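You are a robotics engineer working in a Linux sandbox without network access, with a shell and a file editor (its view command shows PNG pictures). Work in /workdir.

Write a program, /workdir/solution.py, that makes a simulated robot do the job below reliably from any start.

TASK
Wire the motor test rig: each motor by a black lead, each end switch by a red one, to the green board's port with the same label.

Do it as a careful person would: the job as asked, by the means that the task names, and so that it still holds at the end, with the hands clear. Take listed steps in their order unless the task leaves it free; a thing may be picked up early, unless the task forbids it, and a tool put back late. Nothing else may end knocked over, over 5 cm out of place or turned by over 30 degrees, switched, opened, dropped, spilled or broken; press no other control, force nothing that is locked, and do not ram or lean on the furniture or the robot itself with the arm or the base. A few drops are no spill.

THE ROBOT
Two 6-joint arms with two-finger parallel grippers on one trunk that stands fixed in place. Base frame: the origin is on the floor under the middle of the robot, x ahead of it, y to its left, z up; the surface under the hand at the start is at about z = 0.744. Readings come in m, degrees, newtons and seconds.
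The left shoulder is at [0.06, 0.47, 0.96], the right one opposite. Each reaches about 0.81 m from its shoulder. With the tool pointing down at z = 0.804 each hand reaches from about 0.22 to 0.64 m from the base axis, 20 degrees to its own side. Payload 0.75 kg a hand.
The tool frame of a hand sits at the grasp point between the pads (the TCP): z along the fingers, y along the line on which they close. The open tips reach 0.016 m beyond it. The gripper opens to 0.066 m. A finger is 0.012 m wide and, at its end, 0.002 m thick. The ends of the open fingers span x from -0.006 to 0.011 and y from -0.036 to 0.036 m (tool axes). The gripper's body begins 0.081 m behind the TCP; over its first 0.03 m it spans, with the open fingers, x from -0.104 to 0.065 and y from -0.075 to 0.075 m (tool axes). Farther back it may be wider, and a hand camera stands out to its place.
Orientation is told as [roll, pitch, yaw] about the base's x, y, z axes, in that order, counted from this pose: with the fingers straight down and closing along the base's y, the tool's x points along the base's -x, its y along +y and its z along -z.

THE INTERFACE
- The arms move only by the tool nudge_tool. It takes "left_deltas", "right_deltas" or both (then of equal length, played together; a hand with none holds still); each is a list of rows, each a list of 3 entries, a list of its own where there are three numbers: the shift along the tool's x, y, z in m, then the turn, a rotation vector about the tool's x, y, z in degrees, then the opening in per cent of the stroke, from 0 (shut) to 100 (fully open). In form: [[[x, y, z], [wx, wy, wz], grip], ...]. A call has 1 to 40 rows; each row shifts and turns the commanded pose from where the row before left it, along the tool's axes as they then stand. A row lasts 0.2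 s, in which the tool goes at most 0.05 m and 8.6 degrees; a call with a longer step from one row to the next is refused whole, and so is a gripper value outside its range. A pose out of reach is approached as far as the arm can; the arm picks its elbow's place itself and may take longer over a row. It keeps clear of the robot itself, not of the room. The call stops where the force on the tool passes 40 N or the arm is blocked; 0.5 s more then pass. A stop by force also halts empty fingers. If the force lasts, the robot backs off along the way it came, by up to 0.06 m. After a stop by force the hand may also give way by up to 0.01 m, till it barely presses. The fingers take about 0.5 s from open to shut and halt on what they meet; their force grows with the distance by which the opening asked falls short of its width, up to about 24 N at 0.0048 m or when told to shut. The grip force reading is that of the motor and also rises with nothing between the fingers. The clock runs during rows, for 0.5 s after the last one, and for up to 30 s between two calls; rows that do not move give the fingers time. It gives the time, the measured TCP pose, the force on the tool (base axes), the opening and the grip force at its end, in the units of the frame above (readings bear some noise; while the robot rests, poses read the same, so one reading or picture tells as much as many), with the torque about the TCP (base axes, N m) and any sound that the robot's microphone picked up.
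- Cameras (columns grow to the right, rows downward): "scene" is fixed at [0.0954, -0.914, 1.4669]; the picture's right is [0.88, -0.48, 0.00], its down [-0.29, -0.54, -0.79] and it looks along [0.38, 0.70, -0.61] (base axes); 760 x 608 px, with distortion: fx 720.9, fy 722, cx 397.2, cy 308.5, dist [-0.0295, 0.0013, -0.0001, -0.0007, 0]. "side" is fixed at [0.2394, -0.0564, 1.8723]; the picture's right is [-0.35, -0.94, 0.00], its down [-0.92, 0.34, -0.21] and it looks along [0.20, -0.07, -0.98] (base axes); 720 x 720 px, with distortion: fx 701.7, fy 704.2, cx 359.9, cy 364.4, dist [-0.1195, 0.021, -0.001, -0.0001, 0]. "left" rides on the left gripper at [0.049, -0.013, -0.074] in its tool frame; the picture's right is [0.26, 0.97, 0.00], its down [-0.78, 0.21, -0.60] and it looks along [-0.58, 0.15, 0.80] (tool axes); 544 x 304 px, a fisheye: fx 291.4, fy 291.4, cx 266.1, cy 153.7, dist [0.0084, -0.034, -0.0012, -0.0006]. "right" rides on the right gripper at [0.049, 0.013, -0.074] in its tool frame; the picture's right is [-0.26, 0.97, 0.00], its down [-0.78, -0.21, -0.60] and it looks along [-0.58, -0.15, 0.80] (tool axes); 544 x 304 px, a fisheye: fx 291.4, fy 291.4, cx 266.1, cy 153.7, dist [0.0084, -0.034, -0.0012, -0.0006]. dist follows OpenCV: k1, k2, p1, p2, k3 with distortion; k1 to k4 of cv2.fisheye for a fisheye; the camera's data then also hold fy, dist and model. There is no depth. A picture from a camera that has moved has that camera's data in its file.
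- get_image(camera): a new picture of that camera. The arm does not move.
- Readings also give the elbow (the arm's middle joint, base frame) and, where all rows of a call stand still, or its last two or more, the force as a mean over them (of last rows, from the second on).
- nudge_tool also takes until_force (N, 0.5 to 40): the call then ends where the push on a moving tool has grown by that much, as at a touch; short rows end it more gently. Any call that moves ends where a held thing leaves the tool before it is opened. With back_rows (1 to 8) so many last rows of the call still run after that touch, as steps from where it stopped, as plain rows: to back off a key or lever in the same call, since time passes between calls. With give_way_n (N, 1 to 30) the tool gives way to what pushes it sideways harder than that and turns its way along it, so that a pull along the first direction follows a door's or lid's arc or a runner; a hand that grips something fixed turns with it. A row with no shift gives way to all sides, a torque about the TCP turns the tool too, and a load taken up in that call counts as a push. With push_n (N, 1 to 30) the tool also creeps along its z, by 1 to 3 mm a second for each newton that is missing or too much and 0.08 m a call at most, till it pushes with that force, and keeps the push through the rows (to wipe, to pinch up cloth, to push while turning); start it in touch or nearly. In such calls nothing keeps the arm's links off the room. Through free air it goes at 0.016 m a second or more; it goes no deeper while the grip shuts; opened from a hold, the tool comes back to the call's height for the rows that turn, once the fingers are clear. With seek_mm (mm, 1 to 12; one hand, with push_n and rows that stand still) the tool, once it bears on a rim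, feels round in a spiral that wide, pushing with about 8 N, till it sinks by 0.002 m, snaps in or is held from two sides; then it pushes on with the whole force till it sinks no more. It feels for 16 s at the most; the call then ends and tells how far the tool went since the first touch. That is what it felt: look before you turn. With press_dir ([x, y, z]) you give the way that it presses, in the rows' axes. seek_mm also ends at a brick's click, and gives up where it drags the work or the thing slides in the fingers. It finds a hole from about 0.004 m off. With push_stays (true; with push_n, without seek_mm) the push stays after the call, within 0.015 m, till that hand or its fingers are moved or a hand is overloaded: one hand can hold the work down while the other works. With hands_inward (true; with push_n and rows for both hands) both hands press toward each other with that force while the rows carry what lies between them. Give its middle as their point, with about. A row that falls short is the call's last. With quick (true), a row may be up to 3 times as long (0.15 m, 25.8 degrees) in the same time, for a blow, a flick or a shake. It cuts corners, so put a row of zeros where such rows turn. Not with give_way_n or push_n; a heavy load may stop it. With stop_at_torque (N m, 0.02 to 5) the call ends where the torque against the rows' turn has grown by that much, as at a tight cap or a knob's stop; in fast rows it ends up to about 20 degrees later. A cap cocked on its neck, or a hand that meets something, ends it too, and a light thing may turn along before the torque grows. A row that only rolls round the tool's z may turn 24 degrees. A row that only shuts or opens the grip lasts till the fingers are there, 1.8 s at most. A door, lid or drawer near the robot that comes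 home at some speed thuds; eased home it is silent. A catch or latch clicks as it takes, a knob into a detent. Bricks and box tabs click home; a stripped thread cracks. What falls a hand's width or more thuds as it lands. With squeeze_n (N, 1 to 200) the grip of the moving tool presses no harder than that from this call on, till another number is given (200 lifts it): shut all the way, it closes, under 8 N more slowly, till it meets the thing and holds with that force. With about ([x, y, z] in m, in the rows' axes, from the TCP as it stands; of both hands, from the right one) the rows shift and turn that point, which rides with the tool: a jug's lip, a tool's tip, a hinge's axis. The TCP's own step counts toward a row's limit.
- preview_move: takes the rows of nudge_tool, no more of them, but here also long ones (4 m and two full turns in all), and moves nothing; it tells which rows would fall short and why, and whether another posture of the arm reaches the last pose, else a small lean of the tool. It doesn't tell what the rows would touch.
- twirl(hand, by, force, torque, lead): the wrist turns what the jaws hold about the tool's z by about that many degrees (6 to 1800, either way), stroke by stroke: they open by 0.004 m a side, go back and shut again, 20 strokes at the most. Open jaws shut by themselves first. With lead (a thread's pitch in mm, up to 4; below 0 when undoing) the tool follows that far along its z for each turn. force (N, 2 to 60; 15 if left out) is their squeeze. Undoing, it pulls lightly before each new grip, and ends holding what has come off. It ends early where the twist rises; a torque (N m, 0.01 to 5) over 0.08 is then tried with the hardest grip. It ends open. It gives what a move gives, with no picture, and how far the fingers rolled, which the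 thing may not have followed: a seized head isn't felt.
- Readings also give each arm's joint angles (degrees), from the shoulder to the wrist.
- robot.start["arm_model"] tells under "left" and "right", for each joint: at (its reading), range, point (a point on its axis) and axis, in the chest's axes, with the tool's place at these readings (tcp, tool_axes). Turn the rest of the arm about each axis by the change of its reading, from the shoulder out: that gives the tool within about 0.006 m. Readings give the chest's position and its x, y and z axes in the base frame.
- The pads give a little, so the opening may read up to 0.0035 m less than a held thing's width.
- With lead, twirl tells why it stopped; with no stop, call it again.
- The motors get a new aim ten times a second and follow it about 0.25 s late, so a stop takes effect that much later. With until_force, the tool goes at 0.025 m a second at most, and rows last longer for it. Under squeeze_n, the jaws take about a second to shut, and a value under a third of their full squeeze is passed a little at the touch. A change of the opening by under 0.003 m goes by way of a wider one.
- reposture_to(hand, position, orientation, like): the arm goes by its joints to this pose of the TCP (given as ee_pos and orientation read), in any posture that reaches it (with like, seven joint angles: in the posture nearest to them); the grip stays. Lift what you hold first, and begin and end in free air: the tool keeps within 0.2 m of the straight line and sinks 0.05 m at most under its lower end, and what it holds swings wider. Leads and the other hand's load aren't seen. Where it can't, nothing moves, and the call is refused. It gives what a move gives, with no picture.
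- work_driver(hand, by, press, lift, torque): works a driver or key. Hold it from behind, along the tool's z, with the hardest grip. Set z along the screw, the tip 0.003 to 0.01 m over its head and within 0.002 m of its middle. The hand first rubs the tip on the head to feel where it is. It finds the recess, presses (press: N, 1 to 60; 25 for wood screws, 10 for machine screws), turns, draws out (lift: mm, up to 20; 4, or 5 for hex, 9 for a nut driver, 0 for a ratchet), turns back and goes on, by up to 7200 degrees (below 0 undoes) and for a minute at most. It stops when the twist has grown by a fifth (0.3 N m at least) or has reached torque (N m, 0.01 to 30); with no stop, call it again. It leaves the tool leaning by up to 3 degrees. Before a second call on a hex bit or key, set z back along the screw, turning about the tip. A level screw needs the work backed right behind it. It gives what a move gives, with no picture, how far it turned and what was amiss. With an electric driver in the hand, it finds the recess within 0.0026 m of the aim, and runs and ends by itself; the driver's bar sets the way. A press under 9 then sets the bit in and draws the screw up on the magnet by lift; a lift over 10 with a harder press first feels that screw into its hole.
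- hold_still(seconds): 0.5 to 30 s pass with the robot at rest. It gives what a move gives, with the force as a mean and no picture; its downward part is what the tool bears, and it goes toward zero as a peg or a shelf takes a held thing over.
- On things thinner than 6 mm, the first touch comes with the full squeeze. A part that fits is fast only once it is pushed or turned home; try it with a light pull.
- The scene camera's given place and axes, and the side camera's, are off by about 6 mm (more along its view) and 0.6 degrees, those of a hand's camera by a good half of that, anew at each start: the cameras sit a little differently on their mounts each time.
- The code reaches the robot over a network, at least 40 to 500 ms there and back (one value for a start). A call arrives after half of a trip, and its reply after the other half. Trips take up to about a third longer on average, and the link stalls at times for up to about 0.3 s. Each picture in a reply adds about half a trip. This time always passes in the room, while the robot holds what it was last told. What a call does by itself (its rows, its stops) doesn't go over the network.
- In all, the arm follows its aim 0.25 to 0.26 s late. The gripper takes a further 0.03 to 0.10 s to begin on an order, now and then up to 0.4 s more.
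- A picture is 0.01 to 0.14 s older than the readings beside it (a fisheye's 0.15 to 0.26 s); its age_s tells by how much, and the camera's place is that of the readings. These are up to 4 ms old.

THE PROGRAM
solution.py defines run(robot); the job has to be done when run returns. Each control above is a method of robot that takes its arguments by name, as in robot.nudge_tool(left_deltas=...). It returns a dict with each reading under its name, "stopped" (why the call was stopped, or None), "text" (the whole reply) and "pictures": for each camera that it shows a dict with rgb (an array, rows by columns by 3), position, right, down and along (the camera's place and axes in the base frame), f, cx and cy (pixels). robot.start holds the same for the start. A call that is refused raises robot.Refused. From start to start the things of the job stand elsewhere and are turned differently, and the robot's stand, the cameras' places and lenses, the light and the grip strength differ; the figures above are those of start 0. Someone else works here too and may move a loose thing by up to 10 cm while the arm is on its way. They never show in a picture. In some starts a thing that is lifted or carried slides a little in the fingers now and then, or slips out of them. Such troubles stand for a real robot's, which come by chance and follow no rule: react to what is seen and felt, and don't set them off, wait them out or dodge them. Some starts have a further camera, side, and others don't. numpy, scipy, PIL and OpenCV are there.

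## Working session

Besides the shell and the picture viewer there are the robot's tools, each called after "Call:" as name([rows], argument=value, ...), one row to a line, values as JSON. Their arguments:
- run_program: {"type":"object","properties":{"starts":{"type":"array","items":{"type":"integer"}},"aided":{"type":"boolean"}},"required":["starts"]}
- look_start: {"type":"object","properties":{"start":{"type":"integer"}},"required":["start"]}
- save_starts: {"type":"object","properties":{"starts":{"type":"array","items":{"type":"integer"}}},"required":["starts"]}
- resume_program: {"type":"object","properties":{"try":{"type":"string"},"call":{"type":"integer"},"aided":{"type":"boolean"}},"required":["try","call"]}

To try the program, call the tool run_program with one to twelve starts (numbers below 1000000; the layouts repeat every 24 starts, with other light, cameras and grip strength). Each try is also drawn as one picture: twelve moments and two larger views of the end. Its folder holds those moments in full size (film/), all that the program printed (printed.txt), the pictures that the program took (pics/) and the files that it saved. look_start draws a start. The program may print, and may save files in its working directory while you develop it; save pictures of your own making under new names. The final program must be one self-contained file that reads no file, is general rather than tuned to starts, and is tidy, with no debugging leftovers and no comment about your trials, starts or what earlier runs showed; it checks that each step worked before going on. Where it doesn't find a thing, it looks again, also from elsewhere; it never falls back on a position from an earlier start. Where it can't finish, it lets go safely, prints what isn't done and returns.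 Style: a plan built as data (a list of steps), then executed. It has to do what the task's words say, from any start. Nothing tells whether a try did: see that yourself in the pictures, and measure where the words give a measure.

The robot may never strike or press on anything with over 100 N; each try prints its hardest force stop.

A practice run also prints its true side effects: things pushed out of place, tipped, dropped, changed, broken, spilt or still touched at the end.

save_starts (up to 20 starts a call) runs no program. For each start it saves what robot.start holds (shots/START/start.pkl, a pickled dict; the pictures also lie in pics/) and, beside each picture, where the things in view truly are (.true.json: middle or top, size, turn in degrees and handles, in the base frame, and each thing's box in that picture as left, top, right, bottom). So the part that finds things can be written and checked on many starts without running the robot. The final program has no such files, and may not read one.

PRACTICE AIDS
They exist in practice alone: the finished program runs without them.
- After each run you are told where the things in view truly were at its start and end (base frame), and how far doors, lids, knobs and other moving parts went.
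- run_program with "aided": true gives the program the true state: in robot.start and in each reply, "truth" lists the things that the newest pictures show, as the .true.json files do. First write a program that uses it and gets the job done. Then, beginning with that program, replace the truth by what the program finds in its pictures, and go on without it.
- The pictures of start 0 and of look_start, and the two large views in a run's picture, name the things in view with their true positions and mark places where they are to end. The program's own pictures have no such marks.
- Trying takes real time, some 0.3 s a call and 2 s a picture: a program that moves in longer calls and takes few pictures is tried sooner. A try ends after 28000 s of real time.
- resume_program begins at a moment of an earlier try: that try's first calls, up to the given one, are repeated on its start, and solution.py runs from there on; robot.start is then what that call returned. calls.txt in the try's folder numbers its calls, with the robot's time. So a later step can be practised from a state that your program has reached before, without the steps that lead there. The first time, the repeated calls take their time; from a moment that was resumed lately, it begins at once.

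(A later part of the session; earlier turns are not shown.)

```bash
cd /workdir; cat parts/p3_arm.py parts/p4_find.py
```

```text
# ---------------------------------------------------------------- arms
SIDES = ("left", "right")
SHOULDERS = {"left": np.array([0.06, 0.47, 0.96]), "right": np.array([0.06, -0.47, 0.96])}
UPPER, FORE, HAND = 0.3059, 0.3, 0.2
FLANGE = np.array([[0, 0, 1.0], [0, 1, 0], [-1, 0, 0]])
PINCH = np.array([0.004, 0.0, 0.016])
STROKE = 0.066

def joints_of(side, pose):
    w = pose.p - HAND * pose.R[:, 2] - SHOULDERS[side]
    d, azimuth = np.linalg.norm(w), np.degrees(np.arctan2(w[1], w[0]))
    rise = np.degrees(np.arcsin(w[2] / d))
    upper = rise + np.degrees(np.arccos(np.clip((UPPER ** 2 + d * d - FORE ** 2) / (2 * UPPER * d), -1, 1)))
    fore = rise - np.degrees(np.arccos(np.clip((FORE ** 2 + d * d - UPPER ** 2) / (2 * FORE * d), -1, 1)))
    M = (about(2, azimuth) @ about(1, -fore)).T @ pose.R @ FLANGE.T
    wrist = np.degrees([np.arctan2(M[1, 0], -M[2, 0]), np.arccos(np.clip(M[0, 0], -1, 1)), np.arctan2(M[0, 1], M[0, 2])])
    return np.r_[azimuth, -upper, upper - fore, wrist]

def pose_of(side, q):
    A = about(2, q[0]) @ about(1, q[1])
    B = A @ about(1, q[2])
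    R = B @ about(0, q[3]) @ about(1, q[4]) @ about(0, q[5]) @ FLANGE
    return Pose(R, SHOULDERS[side] + UPPER * A[:, 0] + FORE * B[:, 0] + HAND * R[:, 2])

def stretch(side, pose):
    return float(np.linalg.norm(pose.p - HAND * pose.R[:, 2] - SHOULDERS[side]))

def within_reach(side, pose, longest=0.594):
    """Whether the arm takes this pose well inside its joints' ranges and with its wrist bent."""
    if not 0.15 < stretch(side, pose) < longest:
        return False
    q = joints_of(side, pose)
    return abs(q[3]) < 75 and 12 < q[4] < 120 and abs(q[5]) < 166

def finger_edges(opening):
    y, dark = opening / 2, -unit([1, 1, 1])
    one = np.vstack([edge((-0.0006, y, 0.016), (-0.0188, y + 0.005, -0.034), (0, -1, 0), dark, 25, 0.02),
                     edge((-0.0006, y, 0.016), (0.0089, y, 0.016), (0, -1, 0), dark, 8),
                     edge((0.0089, y + 0.0033, 0.016), (0.0169, y + 0.0204, -0.024), (0.7, 0.7, 0), dark, 25, 0.02)])
    return np.vstack([one, one * ([1, -1, 1] * 3 + [1, 1, 1])])

FINGER_PARTS = [np.array(part) / 1000 for part in (
    [(-0.6, 0, 16), (8.9, 0, 16), (8.9, 3.3, 16), (-0.6, 3.3, 16), (-24, 6.5, -48), (22, 6.5, -48), (22, 30, -48), (-24, 30, -48)],
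    [(x, y, z) for x, z in ((22, -40), (29, -46), (30, -56), (10, -62)) for y in (5, 33)],
    [(x, y, z) for x in (-30, 20) for y in (7, 45) for z in (-55, -62)])]


class Calibration:
    """A Kalman filter over the rig's place and the errors of both arms, fed by pictures of the rig.

    Each arm has six joint offsets, a tilt and a shift of its base, and a turn of its hand."""
    ARM = np.r_[0.7, 0.8, 0.8, 2.2, 2.2, 2.5, 0.7, 0.7, 0.002, 0.002, 0.002, 0.3, 0.3, 0.3]
    SLOTS = {"left": slice(3, 17), "right": slice(17, 31)}

    def __init__(self, x, y, yaw):
        self.scale = np.r_[0.012, 0.012, 1.0, self.ARM, self.ARM]
        self.x, self.P = np.r_[x, y, yaw, np.zeros(28)], np.diag(self.scale ** 2)

    def rig(self, x=None):
        x = self.x if x is None else x
        return Pose(about(2, x[2]), (x[0], x[1], TABLE_Z))

    def errors(self, side, x):
        e = x[self.SLOTS[side]]
        base = Pose().turned(about(0, e[6]) @ about(1, e[7]), SHOULDERS[side]).shifted(e[8:11])
        return base, e[:6], Pose().turned(turn(np.radians(e[11:])), PINCH)

    def true(self, side, read, x=None):
        base, offsets, hand = self.errors(side, self.x if x is None else x)
        return base @ pose_of(side, joints_of(side, read) + offsets) @ hand

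    def joints(self, side, true):
        base, offsets, hand = self.errors(side, self.x)
        return joints_of(side, base.inv @ true @ hand.inv) - offsets

    def observe(self, side, read, view, learn=True):
        """Fits the rig in a hand's picture; gives the fit, or None where the rig isn't made out."""
        rig, centre, J = self.rig(), view.tool(PINCH), np.zeros((6, len(self.x)))
        for i in np.r_[0:3, self.SLOTS[side]]:
            x = self.x + 0.01 * self.scale[i] * np.eye(len(self.x))[i]
            change = view.tool @ self.true(side, read, x).inv @ self.rig(x) @ rig.inv
            J[:, i] = np.r_[change(centre) - centre, rotvec(change.R)] / (0.01 * self.scale[i])
        S = J @ self.P @ J.T + spread(0.0008, 0.25)
        unsure = np.sqrt(np.trace(S[:3, :3])) > 0.005
        guesses = [np.zeros(6)] + (list(np.random.default_rng(0).normal(size=(12, 6)) @ np.linalg.cholesky(S).T) if unsure else [])
        best = None
        for guess in guesses:
            fit = Fit([view], rig_model, rig, S, (20, 14, 10, 8, 5, 3, 2, 2) if unsure else (8, 6, 4, 3, 2, 2), centre, guess)
            best = fit if best is None or fit.count > best.count else best
            if best.share > 0.85:
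                break
        if best.share < 0.55 or best.count < (150 if unsure else 25) or best.strain > 60:
            return None
        if learn:
            gain = self.P @ J.T @ np.linalg.inv(S)
            self.x, self.P = self.x + gain @ best.moved, self.P - gain @ (S - best.covariance) @ gain.T
        return best


class Arm:
    """One arm with its camera. Poses are true ones; only aim and read are in the motors' terms."""
    SLACK = np.array([[0.25, -0.35, -0.1, 0.05, 0.15, 0.15], [-0.2, -1.1, -0.7, -0.3, -0.15, -0.15]])

    def __init__(self, robot, side, calibration):
        self.robot, self.side, self.calibration, self.heard = robot, side, calibration, ""
        self.note(robot.start)
        self.aim, self.adrift, self.grip, self.slack = self.read, True, 100.0, self.SLACK.copy()
        s = 1 if side == "right" else -1
        u, _, v = np.linalg.svd(np.array([[-0.2553 * s, -0.777, -0.5755], [0.9669, -0.205 * s, -0.152 * s], [0, -0.595, 0.8036]]))
        self.told_mount = self.mount = Pose(u @ v, (0.049, 0.013 * s, -0.074))

    def note(self, reply):
        self.reply, self.heard = reply, self.heard + str(reply.get("heard") or "")
        R = Rotation.from_euler("xyz", reply[self.side + "_orientation"], degrees=True).as_matrix() @ DOWN
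        self.read = Pose(R, reply[self.side + "_ee_pos"])
        self.opening, self.force = reply[self.side + "_opening"], np.array(reply[self.side + "_wrist_force"])

    @property
    def pose(self):
        return self.calibration.true(self.side, self.read)

    @property
    def goal(self):
        return self.calibration.true(self.side, self.aim)

    def look(self, learn=True):
        """A picture, placed by the rig where that shows."""
        view = View(self.robot.get_image(camera=self.side)["pictures"][self.side])
        self.read = view.pose @ self.told_mount.inv
        view.pose, view.fingers = self.mount, np.zeros(view.blocked.shape, np.uint8)
        for s in (1, -1):
            for part in FINGER_PARTS:
                P = (part + [0, self.opening / 2, 0]) * [1, s, 1]
                P = np.vstack([(P[:, None] * k + P * (1 - k)).reshape(-1, 3) for k in (0.25, 0.5)])
                cv2.fillConvexPoly(view.fingers, cv2.convexHull(np.round(view.project(P)).astype(np.int32)), 1)
        view.blocked = np.maximum(view.rim, cv2.dilate(view.fingers, np.ones((5, 5))))
        view.tool = self.pose
        view.pose = view.tool @ self.mount
        view.rig = self.calibration.observe(self.side, self.read, view, learn)
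        if view.rig:
            view.tool = self.calibration.rig() @ view.rig.pose.inv @ view.tool
            view.pose = view.tool @ self.mount
        return view

    def find_mount(self, picture):
        """Finds the camera's place on the hand from the open fingers."""
        view, edges = View(picture), finger_edges(self.opening)
        view.pose = self.told_mount
        fit = Fit([view], lambda eye: edges, Pose(), spread(0.003, 0.25), (20, 20, 14, 10, 8, 5, 3, 2, 2), view.pose.p)
        if fit.share > 0.75:
            self.mount = fit.pose.inv @ view.pose
        return fit

    def send(self, rows, **options):
        for i in range(0, len(rows), 40):
            self.note(self.robot.nudge_tool(**{self.side + "_deltas": rows[i:i + 40]}, **options))
            if self.reply["stopped"]:
                self.aim, self.adrift = self.read, True
                return False
        if "push_n" in options:
            self.aim, self.adrift = self.read, True
        return True

    def anchor(self):
        """After a push or a stop the motors' aim is unknown: sets it anew, in free air."""
        if self.adrift:
            aim = pose_of(self.side, joints_of(self.side, self.read) + self.SLACK.mean(0))
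            self.note(self.robot.reposture_to(
                hand=self.side, position=aim.p.tolist(), like=self.reply[self.side + "_joint angles"],
                orientation=Rotation.from_matrix(aim.R @ DOWN).as_euler("xyz", degrees=True).tolist()))
            self.aim, self.adrift = aim, False

    def between(self, a, b, count):
        """Poses from a to b along a straight line, the wrist rolling within its range."""
        shares = np.arange(1, count + 1) / count
        poses = [Pose(a.R @ turn(s * rotvec(a.R.T @ b.R)), a.p + s * (b.p - a.p)) for s in shares]
        first, last = joints_of(self.side, a)[5], joints_of(self.side, b)[5]
        if abs(last - first) > 60:
            swing = unit(cross(a.R[:, 2], b.R[:, 2])) * np.radians(angle(a.R[:, 2], b.R[:, 2]))
            for i, s in enumerate(shares):
                pose = Pose(turn(s * swing) @ a.R, poses[i].p)
                poses[i] = Pose(pose.R @ about(2, first + s * (last - first) - joints_of(self.side, pose)[5]), pose.p)
        return poses

    def rows(self, aims, step, sweep):
        rows = []
        for aim in aims:
            count = max(1, int(np.ceil(np.linalg.norm(aim.p - self.aim.p) / step)))
            while True:
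                poses = [self.aim] + self.between(self.aim, aim, count)
                steps = [a.inv @ b for a, b in zip(poses, poses[1:])]
                widest = max(np.degrees(np.linalg.norm(rotvec(s.R))) for s in steps)
                if widest <= sweep or count > 120:
                    break
                count = max(count + 1, int(count * widest / sweep))
            rows += [[s.p.tolist(), np.degrees(rotvec(s.R)).tolist(), self.grip] for s in steps]
            self.aim = aim
        return rows

    def drive(self, aims, step=0.04, sweep=8.0, rest=0, gap=None, **options):
        if gap is not None:
            self.grip = float(np.clip(100 * gap / STROKE, 0, 100))
        return self.send(self.rows(aims, step, sweep) + [[[0, 0, 0], [0, 0, 0], self.grip]] * rest, **options)

    def go(self, *goals, **options):
        lead = self.SLACK.mean(0)
        return self.drive([pose_of(self.side, self.calibration.joints(self.side, goal) + lead) for goal in goals], **options)

    def shift(self, *shifts, **options):
        """Moves the aim by these steps in the base's axes."""
        return self.drive([self.aim.shifted(s) for s in np.cumsum(shifts, 0)], **options)

    def settle(self, goal, within=0.0015, tries=4, point=PINCH):
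        """Brings the hand to the goal, aiming each joint past it by its friction."""
        want = self.calibration.joints(self.side, goal)
        for _ in range(tries):
            now = joints_of(self.side, self.read)
            way = np.where(np.abs(want - now) > 0.09, np.sign(want - now), 0)
            aim = np.where(way == 0, now + self.slack.mean(0), want + np.where(way > 0, *self.slack))
            if not self.drive([pose_of(self.side, aim)], step=0.012, sweep=4, rest=1):
                return False
            reached = joints_of(self.side, self.read)
            stuck = (reached - now) * way < 0.05
            for row, sign in enumerate((1, -1)):
                self.slack[row] += (way == sign) * np.where(stuck, 0.25 * sign, 0.7 * (aim - reached - self.slack[row]))
            self.slack = np.clip(self.slack, self.SLACK - [[0.5], [1.2]], self.SLACK + [[1.0], [0.5]])
            if np.all(np.abs(self.pose(point) - goal(point)) < within):
                break
        return True
# ---------------------------------------------------------------- finding things
def plane_grid(x0, x1, y0, y1, z, step):
    x, y = np.meshgrid(np.arange(x0, x1, step), np.arange(y0, y1, step), indexing="ij")
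    return np.stack([x, y, np.full_like(x, z)], -1)


def locate_rig(views):
    """Seeks a wooden plank with a green middle on the table; gives x, y, yaw and a score."""
    step, half = 0.004, np.array([0.2, 0.4])
    grid = plane_grid(-0.05, 0.9, -1.1, 1.1, TABLE_Z + 0.012, step)
    maps, weight = np.zeros(grid.shape[:2] + (2,), np.float32), np.ones(grid.shape[:2], np.float32)
    for view in views:
        u = view.project(grid)
        r, g, b = np.moveaxis(view.sample(u), -1, 0)
        total = r + g + b + 10
        wood = np.clip(((r - b) / total - 0.13) / 0.05, -1, 1)
        green = np.clip(((g - np.maximum(r, b)) / total - 0.05) / 0.04, -1, 1)
        seen = view.shows(u) & ((total > 170) | (green > 0.5))
        maps += np.stack([wood, green], -1) * seen[..., None]
        weight += seen
    maps /= weight[..., None]
    best = (0, 0, 0, -1)
    for yaw in np.arange(-30, 30.1, 1.5):
        x, y, _ = np.moveaxis(np.abs(plane_grid(-half[0], half[0], -half[1], half[1], 0, step) @ about(2, yaw)), -1, 0)
        within = lambda a, b: ((x < a) & (y < b)).astype(np.float32)
        board, plank = within(0.067, 0.095), within(0.08, 0.33)
        template = np.stack([2 * plank - within(0.11, 0.36) - 2 * board, 2 * board - within(0.09, 0.125)], -1)
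        scores = cv2.matchTemplate(maps, template, cv2.TM_CCORR) / np.abs(template).sum()
        i, j = np.unravel_index(scores.argmax(), scores.shape)
        if scores[i, j] > best[3]:
            best = (*(grid[i, j, :2] + half), yaw, scores[i, j])
    return best


def label_hue(views, rig, label):
    """The hue of a label, as a point on the unit circle."""
    x, y, z, a, b = label
    points, total = plane_grid(x - 0.35 * a, x + 0.35 * a, y - 0.42 * b, y + 0.42 * b, z, 0.001).reshape(-1, 3), 0
    for view in views:
        u = view.project(rig(points))
        colours = view.sample(u)[view.shows(u) & unhidden(points + 0.001 * UP, rig.inv(view.pose.p))]
        total += np.sum(colours @ np.exp(2j * np.pi * np.arange(3) / 3))
    return total / (abs(total) + 1e-9)


def match_labels(views, rig):
    """The pairs of a part's port and the board's port whose labels agree; None where they aren't made out."""
    hues, links = np.array([label_hue(views, rig, label) for label in LABELS]), []
    for wide in (False, True):
        ports = np.flatnonzero(WIDE == wide).tolist()
        board, parts = ports[:len(ports) // 2], ports[len(ports) // 2:]
        order = min(itertools.permutations(board), key=lambda order: np.abs(hues[parts] - hues[list(order)]).sum())
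        links += zip(parts, order)
    return links if all(abs(hues[a]) > 0.5 and abs(hues[a] - hues[b]) < 0.4 for a, b in links) else None
```

```bash
cd /workdir; cat parts/p5_leads.py parts/p6_room.py
```

```text
def find_wall(views, rig):
    """How far beyond the rig's middle the table ends at the wall."""
    grid = plane_grid(0.12, 0.5, -0.45, 0.45, 0, 0.002)[:, ::5]
    steps = []
    for view in views:
        u = view.project(rig(grid))
        colour = np.where(view.shows(u)[..., None], np.log(view.sample(u) + 10), np.nan)
        hue = colour - colour.mean(-1, keepdims=True)
        steps.append(hue[6:] - hue[:-6])
    steps = np.concatenate(steps, 1)
    seen = np.isfinite(steps[..., 0])
    size = np.array([np.linalg.norm(np.median(s[ok], 0)) if ok.sum() > 20 else 0 for s, ok in zip(steps, seen)])
    size = np.convolve(size, np.ones(5) / 5, "same")
    return float(grid[size.argmax() + 3, 0, 0])


def cover_rig(view, rig, filled):
    """Marks where the picture shows the rig's parts and the plugs that are in their ports."""
    cover = np.zeros(view.blocked.shape, np.uint8)
    for x, y, z, a, b in list(SOLIDS[2:]) + [(*PORTS[i, :2], PORTS[i, 2] + BODY, 0.013, 0.019) for i in filled]:
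        corners = [(x + i * a / 2, y + j * b / 2, h) for i in (-1, 1) for j in (-1, 1) for h in (PLANK_Z, z)]
        cv2.fillConvexPoly(cover, cv2.convexHull(np.round(view.project(rig(corners))).astype(np.int32)), 1)
    return cv2.dilate(cover, np.ones((3, 3))).astype(np.float32)


class Plug:
    """A loose plug, with its lead's line and the plug at the other end where these are known."""
    def __init__(self, pose, shape, score=0.0):
        self.pose, self.shape, self.score, self.wide = pose, shape, score, shape.wide
        self.mate, self.lead, self.buried = None, np.zeros((0, 3)), 0.0

    @property
    def middle(self):
        return self.pose([0, 0, -BODY / 2])

    @property
    def root(self):
        return self.pose([0, 0, -BODY])


def finely(line, step=0.001):
    """Points at even steps along a line."""
    run = np.r_[0, np.cumsum(np.linalg.norm(np.diff(line, axis=0), axis=1))]
    return np.column_stack([np.interp(np.arange(0, run[-1], step), run, axis) for axis in line.T])


def break_in(view, lead, point):
    """How much a lead's look changes near a point: little where it lies on top, much where it is crossed."""
    line = finely(lead, 0.0005) * [1, 1, 0] + point[2] * UP
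    at = np.linalg.norm(line - point, axis=1).argmin()
    part = np.arange(max(at - 56, 3), min(at + 57, len(line) - 3))
    s = (part - at) / 56
    smooth = np.polynomial.polynomial.polyval(s, np.polynomial.polynomial.polyfit(s, line[part], 2)).T
    sideways, offsets = cross(unit(np.gradient(smooth, axis=0)), UP), np.arange(-40, 41) * 0.00025
    u = view.project(smooth[:, None] + offsets[:, None] * sideways[:, None])
    strip, shown = np.log(view.sample(u) + 10), view.shows(u[:, 40])
    if shown.mean() < 0.7:
        return np.nan
    band = np.clip((np.abs(np.arange(-11, 12)) - 7.0) / 1.5, -0.6, 1)
    likeness = cv2.filter2D(strip[..., 1], -1, (band - band.mean())[None])
    bends = np.array(list(itertools.product(range(-12, 13), range(-12, 13, 2), range(-8, 9, 2))))
    courses = np.round(40 + bends @ [s ** 0, s, s * s]).astype(int)
    rows = np.arange(len(s))
    course = courses[(likeness[rows, courses].mean(1) - 0.002 * np.abs(bends).sum(1)).argmax()]
    colour = cv2.blur(cv2.blur(strip, (5, 1))[rows, course], (1, 3))[shown]
    change = (colour - np.median(colour[np.abs(s[shown]) > 0.4], 0))[np.abs(s[shown]) < 0.5]
    return float(np.max(np.abs(change[:, 0] - change[:, 1]) + np.maximum(-change.mean(1), 0), initial=0))


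class Survey:
    """The loose plugs and their leads, as some pictures of the table show them."""
    STEP, LENGTH = 0.008, {True: 0.336, False: 0.306}

    def __init__(self, views, rig, wall, filled):
        self.views, self.rig, self.wall, self.plugs = views, rig, wall, []
        for view in views:
            view.cover = cover_rig(view, rig, filled)
            red, green = view.img[..., 0], view.img[..., 1]
            around = cv2.morphologyEx(green, cv2.MORPH_CLOSE, cv2.getStructuringElement(cv2.MORPH_ELLIPSE, (11, 11)))
            dark, ruddy = (around - green) / (around + 20), np.clip(((red - green) / (red + green + 10) - 0.1) / 0.08, 0, 1)
            view.leads = {True: dark * (1 - ruddy), False: dark * ruddy}
        points, white = self.whiteness()
        tried = np.zeros((0, 3))
        for _ in range(2):
            soft = cv2.GaussianBlur(white, (0, 0), 2.0)
            peaks = (soft > 0.13) & (soft == cv2.dilate(soft, np.ones((7, 7))))
            spots = points[peaks][np.argsort(-soft[peaks] * np.where(rig.inv(points[peaks])[:, 0] < 0.02, 0.5, 1))]
            spots = [spot for spot in spots if np.linalg.norm(tried - spot, axis=1).min(initial=1) > 0.003][:24]
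            tried = np.vstack([tried] + spots)
            for plug in sorted(filter(None, map(self.plug_at, spots)), key=lambda plug: -plug.score):
                if plug.score > 0.64 and all(np.linalg.norm(plug.middle - other.middle) > 0.0115 for other in self.plugs):
                    self.plugs.append(plug)
                    _, y, z = np.moveaxis(plug.pose.inv(points), -1, 0)
                    white[(np.abs(y) < plug.shape.width / 2 + 0.003) & (z > -BODY - 0.003) & (z < NOSE + 0.003)] = 0

    def whiteness(self):
        """A map of the table that shows where something solid is lighter than its ground."""
        grid = plane_grid(-0.14, self.wall - 0.005, -0.7, 0.7, 0.008, 0.002)
        grid[..., 2] += np.minimum(floor_height(grid), PLANK_Z)
        points, white = self.rig(grid), np.zeros(grid.shape[:2], np.float32)
        for view in self.views:
            u = view.project(points)
            shown = view.shows(u) & (np.linalg.norm(points - view.pose.p, axis=-1) < 0.6)
            if shown.any():
                light = view.sample(u).min(-1)
                ground = cv2.medianBlur(np.where(shown, light, np.median(light[shown])).astype(np.uint8), 35)
                ratio = np.clip(light / (ground + 1.0) - 1, 0, 0.6) * shown * (view.sample(u, view.cover) < 0.5)
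                white = np.maximum(white, cv2.morphologyEx(ratio.astype(np.float32), cv2.MORPH_OPEN, cv2.getStructuringElement(cv2.MORPH_ELLIPSE, (5, 5))))
        return points, white

    def lead_sign(self, points, wide):
        """From -1 where the pictures show no lead of that colour at the points to 1 where they do."""
        total, count = np.zeros(len(points)), np.zeros(len(points))
        for view in self.views:
            if view.shows(view.project(points[::max(len(points) // 60, 1)])).any():
                u, away = view.project(points), points - view.pose.p
                weight = view.shows(u) * (view.sample(u, view.cover) < 0.5) / np.einsum("ij,ij->i", away, away) ** 2
                total += weight * np.clip(view.sample(u, view.leads[wide]) / 0.2 - 1, -1, 1)
                count += weight
        return total / (count + 1)

    def best_views(self, point):
        star = np.array([(1, 0, 0), (-1, 0, 0), (0, 1, 0), (0, -1, 0), (0, 0, 0)])
        shares = [view.shows(view.project(point + 0.014 * star)).mean() - np.linalg.norm(point - view.pose.p) for view in self.views]
        return [self.views[i] for i in np.argsort(shares)[::-1][:2] if shares[i] > max(shares) - 0.15]

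    def plug_at(self, spot):
        """The plug that explains a white spot best, or None."""
        views = self.best_views(spot)
        light = views[0].sample(views[0].project(spot + plane_grid(-0.002, 0.0021, -0.002, 0.0021, 0, 0.001))).min(-1)
        if np.percentile(light, 10) < 0.65 * light.max():
            return None
        spot = np.r_[spot[:2], TABLE_Z + min(floor_height(self.rig.inv(spot)), BOARD_Z)]
        headings, guesses = np.radians(np.arange(0, 360, 10)), []
        tails = spot + 0.005 * UP - np.arange(0.015, 0.034, 0.002)[:, None] * np.array([lying(h)[:, 2] for h in headings])[:, None]
        shifts = plane_grid(-0.006, 0.0061, -0.006, 0.0061, 0, 0.0015).reshape(-1, 3)
        for wide in (True, False):
            signs = self.lead_sign(tails.reshape(-1, 3), wide).reshape(len(headings), -1).mean(1)
            leads = [i for i in np.argsort(-signs) if signs[i] > -0.6 and signs[i] >= max(signs[i - 1], signs[(i + 1) % 36])]
            for i, off, on_edge in itertools.product(leads[:4], (-0.3, 0, 0.3), {False, wide}):
                shape, R = SHAPES[wide, on_edge], lying(headings[i] + off)
                pose = Pose(R, spot + R @ [shape.thick / 2, 0, 0.008])
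                scores = np.mean([edge_scores(view, shape, pose, shifts) for view in views], 0)
                guesses.append((scores.max(), shape, pose.shifted(shifts[scores.argmax()])))
        plugs = []
        for _, shape, pose in sorted(guesses, key=lambda guess: -guess[0])[:4]:
            fit = Fit(views, shape, pose, spread([0.001, 0.002, 0.002], [10, 3, 3], pose.R), (3, 2, 2), pose([0, 0, -0.008]))
            stubs = [fit.pose([(-0.1 * s, bend * s, -BODY - s) for s in np.arange(0.004, 0.021, 0.002)]) for bend in np.arange(-0.3, 0.31, 0.1)]
            stub = self.lead_sign(np.vstack(stubs), shape.wide).reshape(len(stubs), -1).mean(1).max()
            top = np.median(views[0].sample(views[0].project(fit.pose(shape.top))), 0)
            plugs.append(Plug(fit.pose, shape, fit.score + 0.08 * stub - 0.03 * shape.on_edge - 2 * max(0.78 - top.min() / top.max(), 0)))
        return max(plugs, key=lambda plug: plug.score, default=None)

    def trace(self, plug, port=None):
        """Follows a plug's lead over its length, towards a port if one is given; gives ways and their scores."""
        length = self.LENGTH[plug.wide] - (self.STEP if port is None else 0.045)
        count = int(round(length / self.STEP))
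        step, to_rig = length / count, self.rig.inv
        ways, heads, scores = to_rig(plug.root)[None, None], -(to_rig.R @ plug.pose.R[:, 2])[None], np.zeros(1)
        bends = np.array([(a, b) for a in (-0.36, -0.2, -0.08, 0, 0.08, 0.2, 0.36) for b in (-0.25, 0, 0.25)])
        for left in step * np.arange(count)[::-1]:
            sides = unit(cross(heads, UP) + 1e-6)
            turned = unit(heads[:, None] + bends[:, :1] * sides[:, None] + bends[:, 1:] * cross(sides, heads)[:, None]).reshape(-1, 3)
            parent = np.repeat(np.arange(len(heads)), len(bends))
            last = ways[parent, -1]
            points = last + step * turned
            floor = np.minimum(floor_height(points), np.minimum(last[:, 2] + 0.002, BOARD_Z)) + LEAD_RADIUS
            points[:, 2] = np.maximum(points[:, 2], floor)
            turned = unit(points - last)
            aloft = np.minimum((points[:, 2] - floor) / 0.015, 1) * (0.5 if port is None or left > 0.22 else 0.05)
            gained = scores[parent] - aloft - 5 * np.sum((turned - heads[parent]) ** 2, 1)
            short = np.zeros(len(points))
            if port is not None:
                short = np.maximum(np.linalg.norm(points - PORTS[port] - (BODY + 0.035) * UP, axis=1) - 0.9 * left - 0.015, 0) / 0.003
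            order = np.argsort(short - gained)
            _, first = np.unique(np.round(points[order] / [0.0015, 0.0015, 0.003]) @ [1, 1e3, 1e6], return_index=True)
            keep = order[first]
            probes = self.rig(np.vstack([points[keep], (points[keep] + last[keep]) / 2]))
            gained[keep] += self.lead_sign(probes, plug.wide).reshape(2, -1).mean(0)
            keep = keep[np.argsort((short - gained)[keep])[:200]]
            ways, heads, scores = np.concatenate([ways[parent[keep]], points[keep, None]], 1), turned[keep], gained[keep]
        return self.rig(ways), heads @ self.rig.R.T, scores - short[keep]

    def pair(self, wide, port=None, bystanders=()):
        """Pairs the plugs of one kind by their leads. With a port, gives the plug that hangs on it, or None.

        A plug that lies where one of another lead lay before is believed only if its lead shows well."""
        plugs = [plug for plug in self.plugs if plug.wide == wide]
        links, alone, ways = np.full((len(plugs),) * 2, -99.0), np.zeros(len(plugs)), {}
        for i, plug in enumerate(plugs):
            lines, heads, scores = self.trace(plug)
            alone[i], plug.lead = max(scores.max() / 2 - 6, 0), lines[scores.argmax()]
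            for j, other in enumerate(plugs):
                miss = other.pose.inv(lines[:, -1]) + [0, 0, BODY + self.STEP]
                closed = scores - np.linalg.norm(miss / [0.004, 0.002, 0.003], axis=1) - 10 * (1 - heads @ other.pose.R[:, 2])
                links[i, j], ways[i, j] = closed.max(), lines[closed.argmax()]
        both = 0.75 * np.maximum(links, links.T) + 0.25 * np.minimum(links, links.T)

        @functools.cache
        def match(rest):
            if not rest:
                return 0.0, []
            i, options = rest[0], []
            for j in rest:
                score, pairs = match(tuple(k for k in rest if k not in (i, j)))
                options.append((score + alone[i], pairs) if i == j else (score + both[i, j], pairs + [(i, j)]))
            return max(options)

        everyone, ranked = list(range(len(plugs))), []
        for i, plug in enumerate(plugs if port is not None else ()):
            if np.linalg.norm(plug.root - self.rig(PORTS[port])) < self.LENGTH[wide] + 0.02:
                lines, _, scores = self.trace(plug, port)
                doubt = 12 * any(np.linalg.norm(plug.middle - spot) < 0.008 for spot in bystanders)
                own = max(scores.max() / 2, alone[i]) - doubt
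                ranked.append((own + match(tuple(k for k in everyone if k != i))[0] - match(tuple(everyone))[0], i, lines[scores.argmax()]))
        self.ranked = [(score, plugs[i]) for score, i, _ in sorted(ranked, key=lambda entry: -entry[0])]
        score, found, line = max(ranked, key=lambda entry: entry[0], default=(-99, None, None))
        if score > -7:
            plugs[found].lead = line
            everyone.remove(found)
        for pair in match(tuple(everyone))[1]:
            for i, j in (pair, pair[::-1]):
                plugs[i].mate, plugs[i].lead = plugs[j], ways[i, j] if links[i, j] >= links[j, i] else ways[j, i][::-1]
        return plugs[found] if score > -7 else None

    def leads(self):
        """One plug of each lead."""
        return [plug for i, plug in enumerate(self.plugs) if plug.mate not in self.plugs[:i]]

    def crossings(self):
        """Where two leads meet: the point and a plug of each."""
        for a, b in itertools.combinations(self.leads(), 2):
            A, B = finely(a.lead), finely(b.lead)
            gaps = np.linalg.norm(A[:, None, :2] - B[:, :2], axis=2).min(1)
            while gaps.min() < 0.002:
                point = np.r_[A[gaps.argmin(), :2], TABLE_Z + 0.005]
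                gaps[np.linalg.norm(A - point, axis=1) < 0.06] = 1
                yield point, a, b

    def bury(self, plug, depth):
        for end in filter(None, (plug, plug.mate)):
            end.buried += depth

    def bury_under_plugs(self):
        """Marks the leads on which another lead's plug lies."""
        for lead, plug in itertools.product(self.leads(), self.plugs):
            if plug not in (lead, lead.mate):
                _, y, z = plug.pose.inv(finely(lead.lead)).T
                self.bury(lead, 0.4 * np.any((np.abs(y) < plug.shape.width / 2 - 0.002) & (z > -BODY) & (z < 0.003)))

    def lead_points(self, x0, x1):
        """Points on any lead, wired or loose, that lies low between these x of the rig."""
        points = self.rig(plane_grid(x0, x1, -0.33, 0.33, 0.004, 0.002).reshape(-1, 3))
        return points[np.maximum(self.lead_sign(points, True), self.lead_sign(points, False)) > 0.3]
# ---------------------------------------------------------------- room for the hands
HAND_BOXES = [(-0.104, -0.03, 0.033, -0.16, -0.081), (-0.035, 0.03, 0.075, -0.111, -0.081),
              (0.03, 0.068, 0.026, -0.111, -0.06), (-0.04, 0.04, 0.04, -0.24, -0.111)]
HAND_POINTS = np.array([(x, y, z) for x0, x1, half, z0, z1 in HAND_BOXES for z in (z0, z1)
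                        for x in np.linspace(x0, x1, 5) for y in np.linspace(-half, half, int(half / 0.009) + 1)])
FINGER_POINTS = np.vstack([FINGER_PARTS[0][:4] * (1 - s) + FINGER_PARTS[0][4:] * s for s in (0, 0.05, 0.1, 0.17, 0.25, 0.35, 0.5, 0.7, 1)]
                          + FINGER_PARTS[1:])
PLATFORM_X, PLATFORM_Z = 0.175, 0.83


def finger_points(gap):
    one = FINGER_POINTS + [0, gap / 2, 0]
    return np.vstack([one, one * [1, -1, 1]])


class Grasp:
    """A way to take a plug. A straight one holds it fit for plugging in; any other serves to move it."""
    def __init__(self, lean, twist, roll, spare, straight, back_to_front=False):
        self.twist, self.spare, self.straight = twist, spare, straight
        self.R = lying(0).T @ about(0, roll) @ tool(twist + (0 if back_to_front else 180), lean)
        self.pinch = np.array([-0.0015, 0, -0.0158 if straight else -0.0105])
        self.cost = abs(roll) / 8 + (0.014 - spare) * 150 + (abs(lean + 28) / 8 + abs(twist) / 7 if straight else abs(lean) / 40 + abs(twist) / 20)

    def pose(self, plug):
        return plug.pose @ Pose(self.R, self.pinch - self.R @ PINCH)

    def gap(self, plug):
        return SHAPES[plug.wide, False].width + self.spare + 0.02 * abs(math.sin(math.radians(self.twist)))


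STRAIGHT_GRASPS = sorted((Grasp(lean, twist, roll, spare, True) for lean in (-34, -31, -28, -25, -22) for twist in (-10, 0, 10)
                          for roll in (-12, -6, 0, 6, 12) for spare in (0.014, 0.008)), key=lambda grasp: grasp.cost)
MOVING_GRASPS = sorted((Grasp(lean, twist, roll, spare, False, back) for lean in (-33, -20, 0, 20, 36) for twist in (-48, -35, -20, 0, 20, 35, 48)
                        for roll in (-14, 0, 14) for spare in (0.014, 0.008) for back in (False, True)), key=lambda grasp: grasp.cost)


class Room:
    """What the hands must keep clear of: the wall, the rig with its wiring, and the loose leads."""
    CELL, CORNER = 0.002, np.array([-0.16, -0.44])

    def __init__(self, rig, wall, filled=(), plugs=(), by_edge=np.zeros((0, 3))):
        self.rig, self.wall, self.plugs, self.by_edge = rig, wall, plugs, by_edge
        grid = plane_grid(self.CORNER[0], -self.CORNER[0], self.CORNER[1], -self.CORNER[1], 0, self.CELL)
        hard, soft = floor_height(grid).astype(np.float32), np.zeros(grid.shape[:2], np.float32)
        for port in filled:
            x, y = np.moveaxis(np.abs(grid[..., :2] - PORTS[port, :2]), -1, 0)
            hard[(x < 0.007) & (y < 0.01)] = PORTS[port, 2] + BODY + 0.006
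            soft = np.maximum(soft, ((x < 0.11) & (y < 0.14) & (grid[..., 0] > -0.07)) * np.float32(PORTS[port, 2] + 0.07))
        grow = lambda heights, cells: cv2.dilate(heights, cv2.getStructuringElement(cv2.MORPH_ELLIPSE, (2 * cells + 1,) * 2))
        self.near, self.far = grow(hard, 1), np.maximum(grow(hard, 4), THICK)
        self.aloft = np.maximum(grow(np.maximum(hard + 0.01, soft), 9), 0.022)

    def clearance(self, points, heights):
        """The least height of the points above a map."""
        P = self.rig.inv(points)
        i, j = np.clip((P[:, :2] - self.CORNER) / self.CELL + 0.5, 0, np.array(heights.shape) - 1).astype(int).T
        return float(np.min(P[:, 2] - heights[i, j]))

    def off_wall(self, pose):
        return self.wall - self.rig.inv(pose(np.vstack([HAND_POINTS, finger_points(0.04)])))[:, 0].max()

    def fits(self, pose):
        points = pose(HAND_POINTS)
        return (self.off_wall(pose) > 0.007 and self.clearance(points, self.far) > 0.004
                and not np.any((points[:, 0] < PLATFORM_X + 0.006) & (points[:, 2] < PLATFORM_Z + 0.006)))

    def loose_points(self, but=None):
        """Points on the tops of the loose plugs and of their leads."""
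        plugs = [plug for plug in self.plugs if plug is not but]
        leads = [plug.lead for plug in plugs if but is None or plug is not but.mate]
        leads = [lead[:-1] + s * np.diff(lead, axis=0) + LEAD_RADIUS * UP for lead in leads for s in (0, 0.33, 0.67)]
        return [np.vstack([np.zeros((0, 3))] + part) for part in ([plug.pose(np.vstack([plug.shape.top, plug.shape.nose])) for plug in plugs], leads)]

    @staticmethod
    def crowding(pose, gap, loose):
        """The cost of what lies under or between the fingers."""
        cost = 0.0
        for points, price in zip(loose, (7, 4)):
            x, y, z = pose.inv(points).T
            depth = PINCH[2] - z
            outside = np.max([-depth, -0.0006 - 0.36 * depth - x, x - 0.0089 - 0.2 * depth, np.abs(y) - gap / 2 - 0.0033 - 0.43 * depth], 0)
            cost += price * np.clip(1 - outside.min(initial=1) / 0.005, 0, 1.5)
        return cost

    def grasp_pose(self, side, plug, grasp):
        """The hand's pose for that grasp, or None where it has no room or is out of reach."""
        pose = grasp.pose(plug)
        if not within_reach(side, pose):
            return None
        lift = max(0.0005 - self.clearance(pose(finger_points(grasp.gap(plug))), self.near), 0)
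        pose = pose.shifted(lift * UP)
        return pose if lift < (0.0035 if grasp.straight else 0.0055) and self.fits(pose) else None

    def best_grasp(self, sides, plug, grasps):
        """The cheapest of the grasps: its cost, the side and the grasp."""
        best, loose = (np.inf, None, None), self.loose_points(plug)
        sides = [side for side in sides if np.linalg.norm(plug.middle - SHOULDERS[side]) < 0.8]
        for grasp in grasps:
            for side in sides if grasp.cost < best[0] else ():
                pose = self.grasp_pose(side, plug, grasp)
                if pose:
                    cost = grasp.cost + self.crowding(pose, grasp.gap(plug), loose) + 200 * max(0.015 - self.off_wall(pose), 0)
                    cost += 400 * (pose.p[2] - grasp.pose(plug).p[2]) + 30 * max(stretch(side, pose) - 0.57, 0)
                    best = min(best, (cost, side, grasp), key=lambda option: option[0])
        return best

    def viewpoints(self, arm, point, distance):
        """Poses from which the arm's camera sees a point between its open fingers, each with its cost."""
        ray, roll = unit(np.array([-0.012, 0, 0.02]) - arm.mount.p), joints_of(arm.side, arm.read)[5]
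        for yaw, lean in itertools.product(range(-180, 180, 30), (-30, -20, -10, 0, 10, 20)):
            R = tool(yaw, lean)
            pose = Pose(R, point - R @ (arm.mount.p + distance * ray))
            back = 1.2 * max(-self.clearance(pose(finger_points(STROKE)), self.aloft), 0)
            pose = pose.shifted(-back * R @ ray)
            if within_reach(arm.side, pose) and self.fits(pose) and self.off_wall(pose) > 0.02:
                yield angle(R @ ray, -UP) / 10 + abs(joints_of(arm.side, pose)[5] - roll) / 90 + back / 0.02, pose

    def way(self, arm, goal, load):
        """Poses that lead straight up, over all that stands between, and straight down to the goal."""
        start = arm.goal
        roll = abs(joints_of(arm.side, start)[5] - joints_of(arm.side, goal)[5])
        count = int(max(np.linalg.norm(goal.p - start.p) / 0.025, roll / 7.5, angle(start.R[:, 2], goal.R[:, 2]) / 7.5)) + 1
        poses = [start] + arm.between(start, goal, count)
        points = np.vstack([HAND_POINTS, finger_points(arm.opening), load])
        for i, pose in enumerate(poses):
            margin = min(0.025, self.off_wall(start) + 0.01 * i, self.off_wall(goal) + 0.01 * (count - i))
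            poses[i] = pose.shifted(self.rig.R[:, 0] * min(self.off_wall(pose) - margin, 0))
        heights = [pose.p[2] + max(-self.clearance(pose(points), self.aloft), 0) for pose in poses]
        for i, pose in enumerate(poses):
            pose = pose.shifted((max(h - 0.012 * max(abs(i - j) - 1, 0) for j, h in enumerate(heights)) - pose.p[2]) * UP)
            for _ in range(12):
                q = joints_of(arm.side, pose)
                inward = unit((SHOULDERS[arm.side] - pose.p + HAND * pose.R[:, 2]) * [1, 1, 0])
                pose = pose.shifted(max(stretch(arm.side, pose) - 0.598, 0) * inward + 0.008 * UP * (q[4] < 12 or abs(q[3]) > 75))
            poses[i] = pose
        return poses + [goal]
```

```bash
cd /workdir; cat dev.py; cat build.sh; cat solution.py; cat lib.py; ls runs | tail -30
```

```text
"""dev harness: logs to log.txt, pictures with fits, state pickles for resume"""
import sys,time,pickle,os,traceback,functools
import numpy as np, cv2, core
from core import *
np.set_printoptions(precision=1,suppress=True,linewidth=220)
LOG=None; ST=dict(n=0,last=None,fits=[],depth=0,t=0,truth=None,t0=time.time())
def log(*a):
    global LOG
    if LOG is None: LOG=open('log.txt','w',buffering=1)
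    print(*a,file=LOG)
def fmt(x):
    if isinstance(x,Pose): n=x.R[:,2]; return f'P{x.p*1000}b{np.degrees(np.arctan2(n[0],n[2])):.0f}'
    if isinstance(x,Plug):
        n=x.pose.R[:,2]; return f"{'B' if x.wide else 'r'}{'e'*x.shape.on_edge}{CAL[0].rig().inv(x.middle)*1000}h{np.degrees(np.arctan2(n[1],n[0])):.0f}"
    if isinstance(x,Arm): return x.side
    if isinstance(x,Grasp): return f'G{x.args}'
    if isinstance(x,(tuple,list)): return '('+','.join(fmt(y) for y in x)+')'
    if isinstance(x,float): return f'{x:.3g}'
    if isinstance(x,np.ndarray): return 'arr'
    return str(x)
CAL=[None]
class Spy:
    def __init__(s,robot): s.robot=robot; s.start=robot.start; s.Refused=robot.Refused
    def __getattr__(s,name):
        if name.startswith('__'): raise AttributeError(name)
        def f(**k):
            r=getattr(s.robot,name)(**k); ST['n']+=1; ST['truth']=r.get('truth') or ST['truth']; ST['t']=r.get('t',ST['t'])
            if r.get('heard') or r.get('stopped'): log(f"  ! #{ST['n']} {name} heard={r.get('heard')} stopped={str(r.get('stopped')).replace('it sank and bears again, or is held from two sides; the commanded pose is now t','sank').replace('stopped in ','')[:70]}",*[v for a,v in r.items() if 'went since' in a and 'stopped' not in a])
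            if name in('nudge_tool','reposture_to'):
                h=k.get('hand') or ('left' if 'left_deltas' in k else 'right')
                log(f"    #{ST['n']}",name[:3],h[0],len(k.get(h+'_deltas',[])),{a:b for a,b in k.items() if a in('push_n','squeeze_n','seek_mm')} or '',r[h+'_ee_pos'],r[h+'_orientation'],'F',r[h+'_wrist_force'],'op',r[h+'_opening'],'q',r[h+'_joint angles'][4:],'t',r['t'])
            return r
        return f
def flush():
    if ST['last']:
        n,v=ST['last']; cv2.imwrite(f'p{n:03d}.png',v.rgb[...,::-1]); im=cv2.resize(v.rgb,None,fx=2,fy=2,interpolation=cv2.INTER_CUBIC)
        for f in ST['fits']:
            for u,g,sh in zip(f.u,f.good,f.shown):
                if sh: cv2.circle(im,tuple(int(x) for x in np.round((u+.5)*2-.5)),1,(0,255,255) if g else (255,0,255),-1)
        if ST['fits']: cv2.imwrite(f'd{n:03d}.jpg',im[...,::-1])
        pickle.dump(slim(v),open(f'p{n:03d}.pkl','wb'))
    ST['last']=None; ST['fits']=[]
def slim(v): return dict(pose=v.pose,tool=v.tool,f=v.f,c=v.c,k=v.k,fingers=np.packbits(v.fingers),rig=CAL[0].rig(),truth=ST['truth'],n=v.n)
def loadview(d,n):
    s=pickle.load(open(f'{d}/p{n:03d}.pkl','rb')); rgb=cv2.imread(f'{d}/p{n:03d}.png')[...,::-1].copy(); R=s['pose'].R
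    v=View(dict(rgb=rgb,right=R[:,0],down=R[:,1],along=R[:,2],position=s['pose'].p,f=s['f'][0],fy=s['f'][1],cx=s['c'][0],cy=s['c'][1],dist=s['k'][:4],model='fisheye'))
    v.tool=s['tool']; v.fingers=np.unpackbits(s['fingers']).reshape(rgb.shape[:2]); v.blocked=np.maximum(v.rim,cv2.dilate(v.fingers,np.ones((5,5)))); v.rigpose=s['rig']; v.truth=s['truth']; v.n=n
    return v
def truth_near(p):
    c=[t for t in ST['truth'] or [] if 'plug' in t['name']]
    if not c: return ''
    t=min(c,key=lambda t:np.linalg.norm(np.array(t['centre'])-p)); return f"TRUE d{(np.array(t['centre'])-p)*1000} yaw {t['yaw']} tilt {t['tilt']}"
def ortho(S,step=0.001,x0=-0.1,x1=0.34,y0=-0.56,y1=0.56):
    g=plane_grid(x0,x1,y0,y1,0.004,step); P=S.rig(g); im=np.zeros(g.shape,np.float32); best=np.full(g.shape[:2],9.)
    for v in S.views:
        u=v.project(P); d=np.where(v.shows(u),np.linalg.norm(P-v.pose.p,axis=-1),9); m=d<best; im[m]=v.sample(u,v.rgb.astype(np.float32))[m]; best=np.minimum(best,d)
    im=np.ascontiguousarray(im[::-1,::-1].astype(np.uint8))
    def px(Q):
        q=S.rig.inv(Q); return np.round(np.stack([(y1-q[...,1])/step,(x1-q[...,0])/step],-1)).astype(np.int32)
    for k,p in enumerate(S.plugs):
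        c=(0,255,255) if p.wide else (255,255,0)
        cv2.line(im,tuple(px(p.middle)),tuple(px(p.pose([0,0,0.02]))),(0,0,255),1); cv2.putText(im,f'{k} {p.score:.2f}',tuple(px(p.middle)+[-20,-12]),0,0.4,c,1)
        for q in p.lead: cv2.circle(im,tuple(px(q)),1,tuple(int(x) for x in np.random.default_rng(min(k,S.plugs.index(p.mate)) if p.mate in S.plugs else k+50).integers(80,255,3)),-1)
    return im
def hook():
    def wrap(owner,name,after):
        f=getattr(owner,name)
        @functools.wraps(f)
        def g(*a,**k):
            r=f(*a,**k); after(r,*a); return r
        setattr(owner,name,g)
    def looked(v,arm,*a):
        flush(); v.n=ST['n']; ST['last']=(ST['n'],v)
        log(f"    #{ST['n']} look {arm.side[0]}",v.rig and f'{v.rig.count} {v.rig.share:.2f} s{v.rig.strain:.0f} {v.rig.moved[:3]*1000}','pinch',CAL[0].rig().inv(v.tool(PINCH))*1000)
    wrap(Arm,'look',looked)
    def inhand(f,v,shape,guess,*a):
        ST['fits'].append(f); h=v.tool.inv@f.pose; log(f"   held#{v.n} b{np.degrees(np.arctan2(h.R[0,2],h.R[2,2])):.0f} pinch{h.inv(PINCH)[::2]*1000} sc {f.score:.2f}",'EDGE'*shape.on_edge,f"(guess b{np.degrees(np.arctan2(guess.R[0,2],guess.R[2,2])):.0f} {guess.inv(PINCH)[::2]*1000})")
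    wrap(core,'plug_in_hand',inhand)
    def atrest(f,v,shape,guess,*a):
        ST['fits'].append(f); log(f'   rest#{v.n} {fmt(Plug(f.pose,f.model))} tilt{f.pose.R[2,1:]*57.3} moved{(f.pose.p-guess.p)*1000} sc {f.score:.2f}')
    wrap(core,'plug_at_rest',atrest)
    def paired(r,S,wide,port=None,*a):
        if port is not None: log('   ranked',fmt(S.ranked[:3]))
    wrap(Survey,'pair',paired)
    def surveyed(r,S,*a):
        log(f"   survey s{ST['n']:03d} plugs {len(S.plugs)} mated {sum(p.mate is not None for p in S.plugs)} wall {S.wall:.3f} minscore {min([p.score for p in S.plugs],default=0):.2f} norig {sum(v.rig is None for v in S.views)}"); cv2.imwrite(f"s{ST['n']:03d}.jpg",ortho(S)[...,::-1])
        pickle.dump(dict(views=[v.n for v in S.views],plugs=[(p.pose,p.wide) for p in S.plugs]),open(f"s{ST['n']:03d}.pkl",'wb'))
    wrap(Survey,'lead_points',surveyed)
    wrap(core,'break_in',lambda r,v,lead,c: log(f'   break#{v.n} at{CAL[0].rig().inv(c)[:2]*1000} from{CAL[0].rig().inv(lead[0])[:2]*1000} {r:.2f}'))
    for g in STRAIGHT_GRASPS+MOVING_GRASPS:
        z=lying(0)@g.R; g.args=f"{'S' if g.straight else 'M'} z{z[:,2]*57.3} tw{g.twist} sp{g.spare*1000:.0f}"
    for name in 'advance choose way_to_take_ pick pivot_pose set_upright plug_in set_down read_labels check_ports draw_out press_home'.split():
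        def make(name,f):
            def g(self,*a):
                if name=='advance':
                    pickle.dump({k:v for k,v in self.__dict__.items() if k not in('robot','arms')}|dict(arms={s:{k:v for k,v in x.__dict__.items() if k!='robot'} for s,x in self.arms.items()}),open(f"st{ST['n']:03d}.pkl",'wb'))
                if name not in('choose','pivot_pose'): log(f"> #{ST['n']} {name}{fmt(a[:1] if name=='plug_in' else a)}",f"t={ST['t']:.0f} real={time.time()-ST['t0']:.0f} filled={sorted(self.filled)}" if name=='advance' else '')
                try: r=f(self,*a)
                except Trouble as e: log(f"< #{ST['n']} {name} TROUBLE {e}"); raise
                if r is not None: log(f"< {name} {fmt(r)}")
                if name=='pick': log('   grasp',self.hold.arm.side,fmt(self.hold.grasp),'op',self.hold.arm.opening)
                if name=='read_labels': log('   links',self.links)
                return r
            return g
        if hasattr(Job,name): setattr(Job,name,make(name,getattr(Job,name)))
def start(robot,state=None):
    hook(); r=Spy(robot)
    if state:
        r.start=robot.hold_still(seconds=0.5); ST['n']=int(state[-7:-4])+1
    job=Job(r)
    if state:
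        d=pickle.load(open(state,'rb'))
        for s,x in d.pop('arms').items(): job.arms[s].__dict__.update(x)
        job.__dict__.update(d)
    CAL[0]=job.calibration
    return job
def finish(job):
    flush()
    for c in ('scene','side'):
        try: cv2.imwrite(f'end_{c}.jpg',job.robot.get_image(camera=c)['pictures'][c]['rgb'][...,::-1])
        except Exception: pass
    print('filled',len(job.filled),f"t={ST['t']:.0f} real={time.time()-ST['t0']:.0f} cpu={time.process_time():.0f}")
def play(robot,plan,state=None,spare=4):
    job=start(robot,state); job.spare_goes=spare; core.print=log
    try:
        for name,*args in plan: getattr(job,name)(*args)
    except Exception: log(traceback.format_exc()); print(traceback.format_exc()[-300:])
    finish(job)
cd /workdir; cat parts/p*.py > core.py; python3 -m pyflakes core.py 2>/dev/null | head; cd /tmp; python3 -c "import runpy; runpy.run_path('/workdir/solution.py')['run']" && echo ok
import sys; sys.path.insert(0,"/workdir")
import dev
def run(robot): dev.play(robot, dev.PLAN)
import pickle, json, numpy as np, cv2
def load(s): return pickle.load(open(f'/workdir/shots/{s}/start.pkl','rb'))
def save(n,rgb): cv2.imwrite(f'/workdir/v/{n}.png',rgb[...,::-1])
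import glob,os
def mosaic(files,name,cols=2,scale=1.8,label=True):
    ims=[]
    for f in files:
        im=cv2.imread(f) if isinstance(f,str) else f[...,::-1].copy()
        im=cv2.resize(im,None,fx=scale,fy=scale,interpolation=cv2.INTER_CUBIC if scale>1 else cv2.INTER_AREA)
        if label and isinstance(f,str): cv2.putText(im,os.path.basename(f)[:-4],(4,16),0,0.55,(0,255,255),1)
        ims.append(im)
    H=max(i.shape[0] for i in ims);W=max(i.shape[1] for i in ims)
    ims=[np.pad(i,((0,H-i.shape[0]),(0,W-i.shape[1]),(0,0))) for i in ims]
    while len(ims)%cols: ims.append(np.zeros_like(ims[0]))
    cv2.imwrite(f'/workdir/v/{name}.png',np.vstack([np.hstack(ims[i:i+cols]) for i in range(0,len(ims),cols)]))
from scipy.spatial.transform import Rotation as Rot
R0=np.diag([-1.,1,-1])
def ori(rpy): return Rot.from_euler('xyz',rpy,degrees=True).as_matrix()@R0
def loadpic(f):
    d=json.load(open(f[:-4]+'.json')); d['rgb']=cv2.imread(f)[...,::-1].copy(); return d
def camR(c): return np.array([c['right'],c['down'],c['along']],float).T
def proj(c,P):
    q=(np.asarray(P,float)-np.array(c['position']))@camR(c); k=c['dist']
    if c['model']=='fisheye':
        r=np.hypot(q[...,0],q[...,1])+1e-12; t=np.arctan2(r,q[...,2]); td=t*(1+k[0]*t**2+k[1]*t**4+k[2]*t**6+k[3]*t**8)
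        x,y=q[...,0]/r*td,q[...,1]/r*td
    else:
        a,b=q[...,0]/q[...,2],q[...,1]/q[...,2]; r2=a*a+b*b; s=1+k[0]*r2+k[1]*r2**2+k[4]*r2**3
        x=a*s+2*k[2]*a*b+k[3]*(r2+2*a*a); y=b*s+k[2]*(r2+2*b*b)+2*k[3]*a*b
    return np.stack([c['f']*x+c['cx'],c['fy']*y+c['cy']],-1)
def warp(c,P):
    uv=proj(c,P).astype(np.float32); return cv2.remap(c['rgb'],uv[...,0],uv[...,1],cv2.INTER_CUBIC)
009_start0
010_start1
011_start0
012_start0
013_start0
014_start0
015_start0
016_start0
016_start1
016_start10
016_start11
016_start2
016_start3
016_start4
016_start5
016_start6
016_start7
016_start8
016_start9
017_start0
017_start2
019_start12
019_start13
019_start14
019_start16
019_start17
019_start20
019_start21
019_start22
019_start3
```

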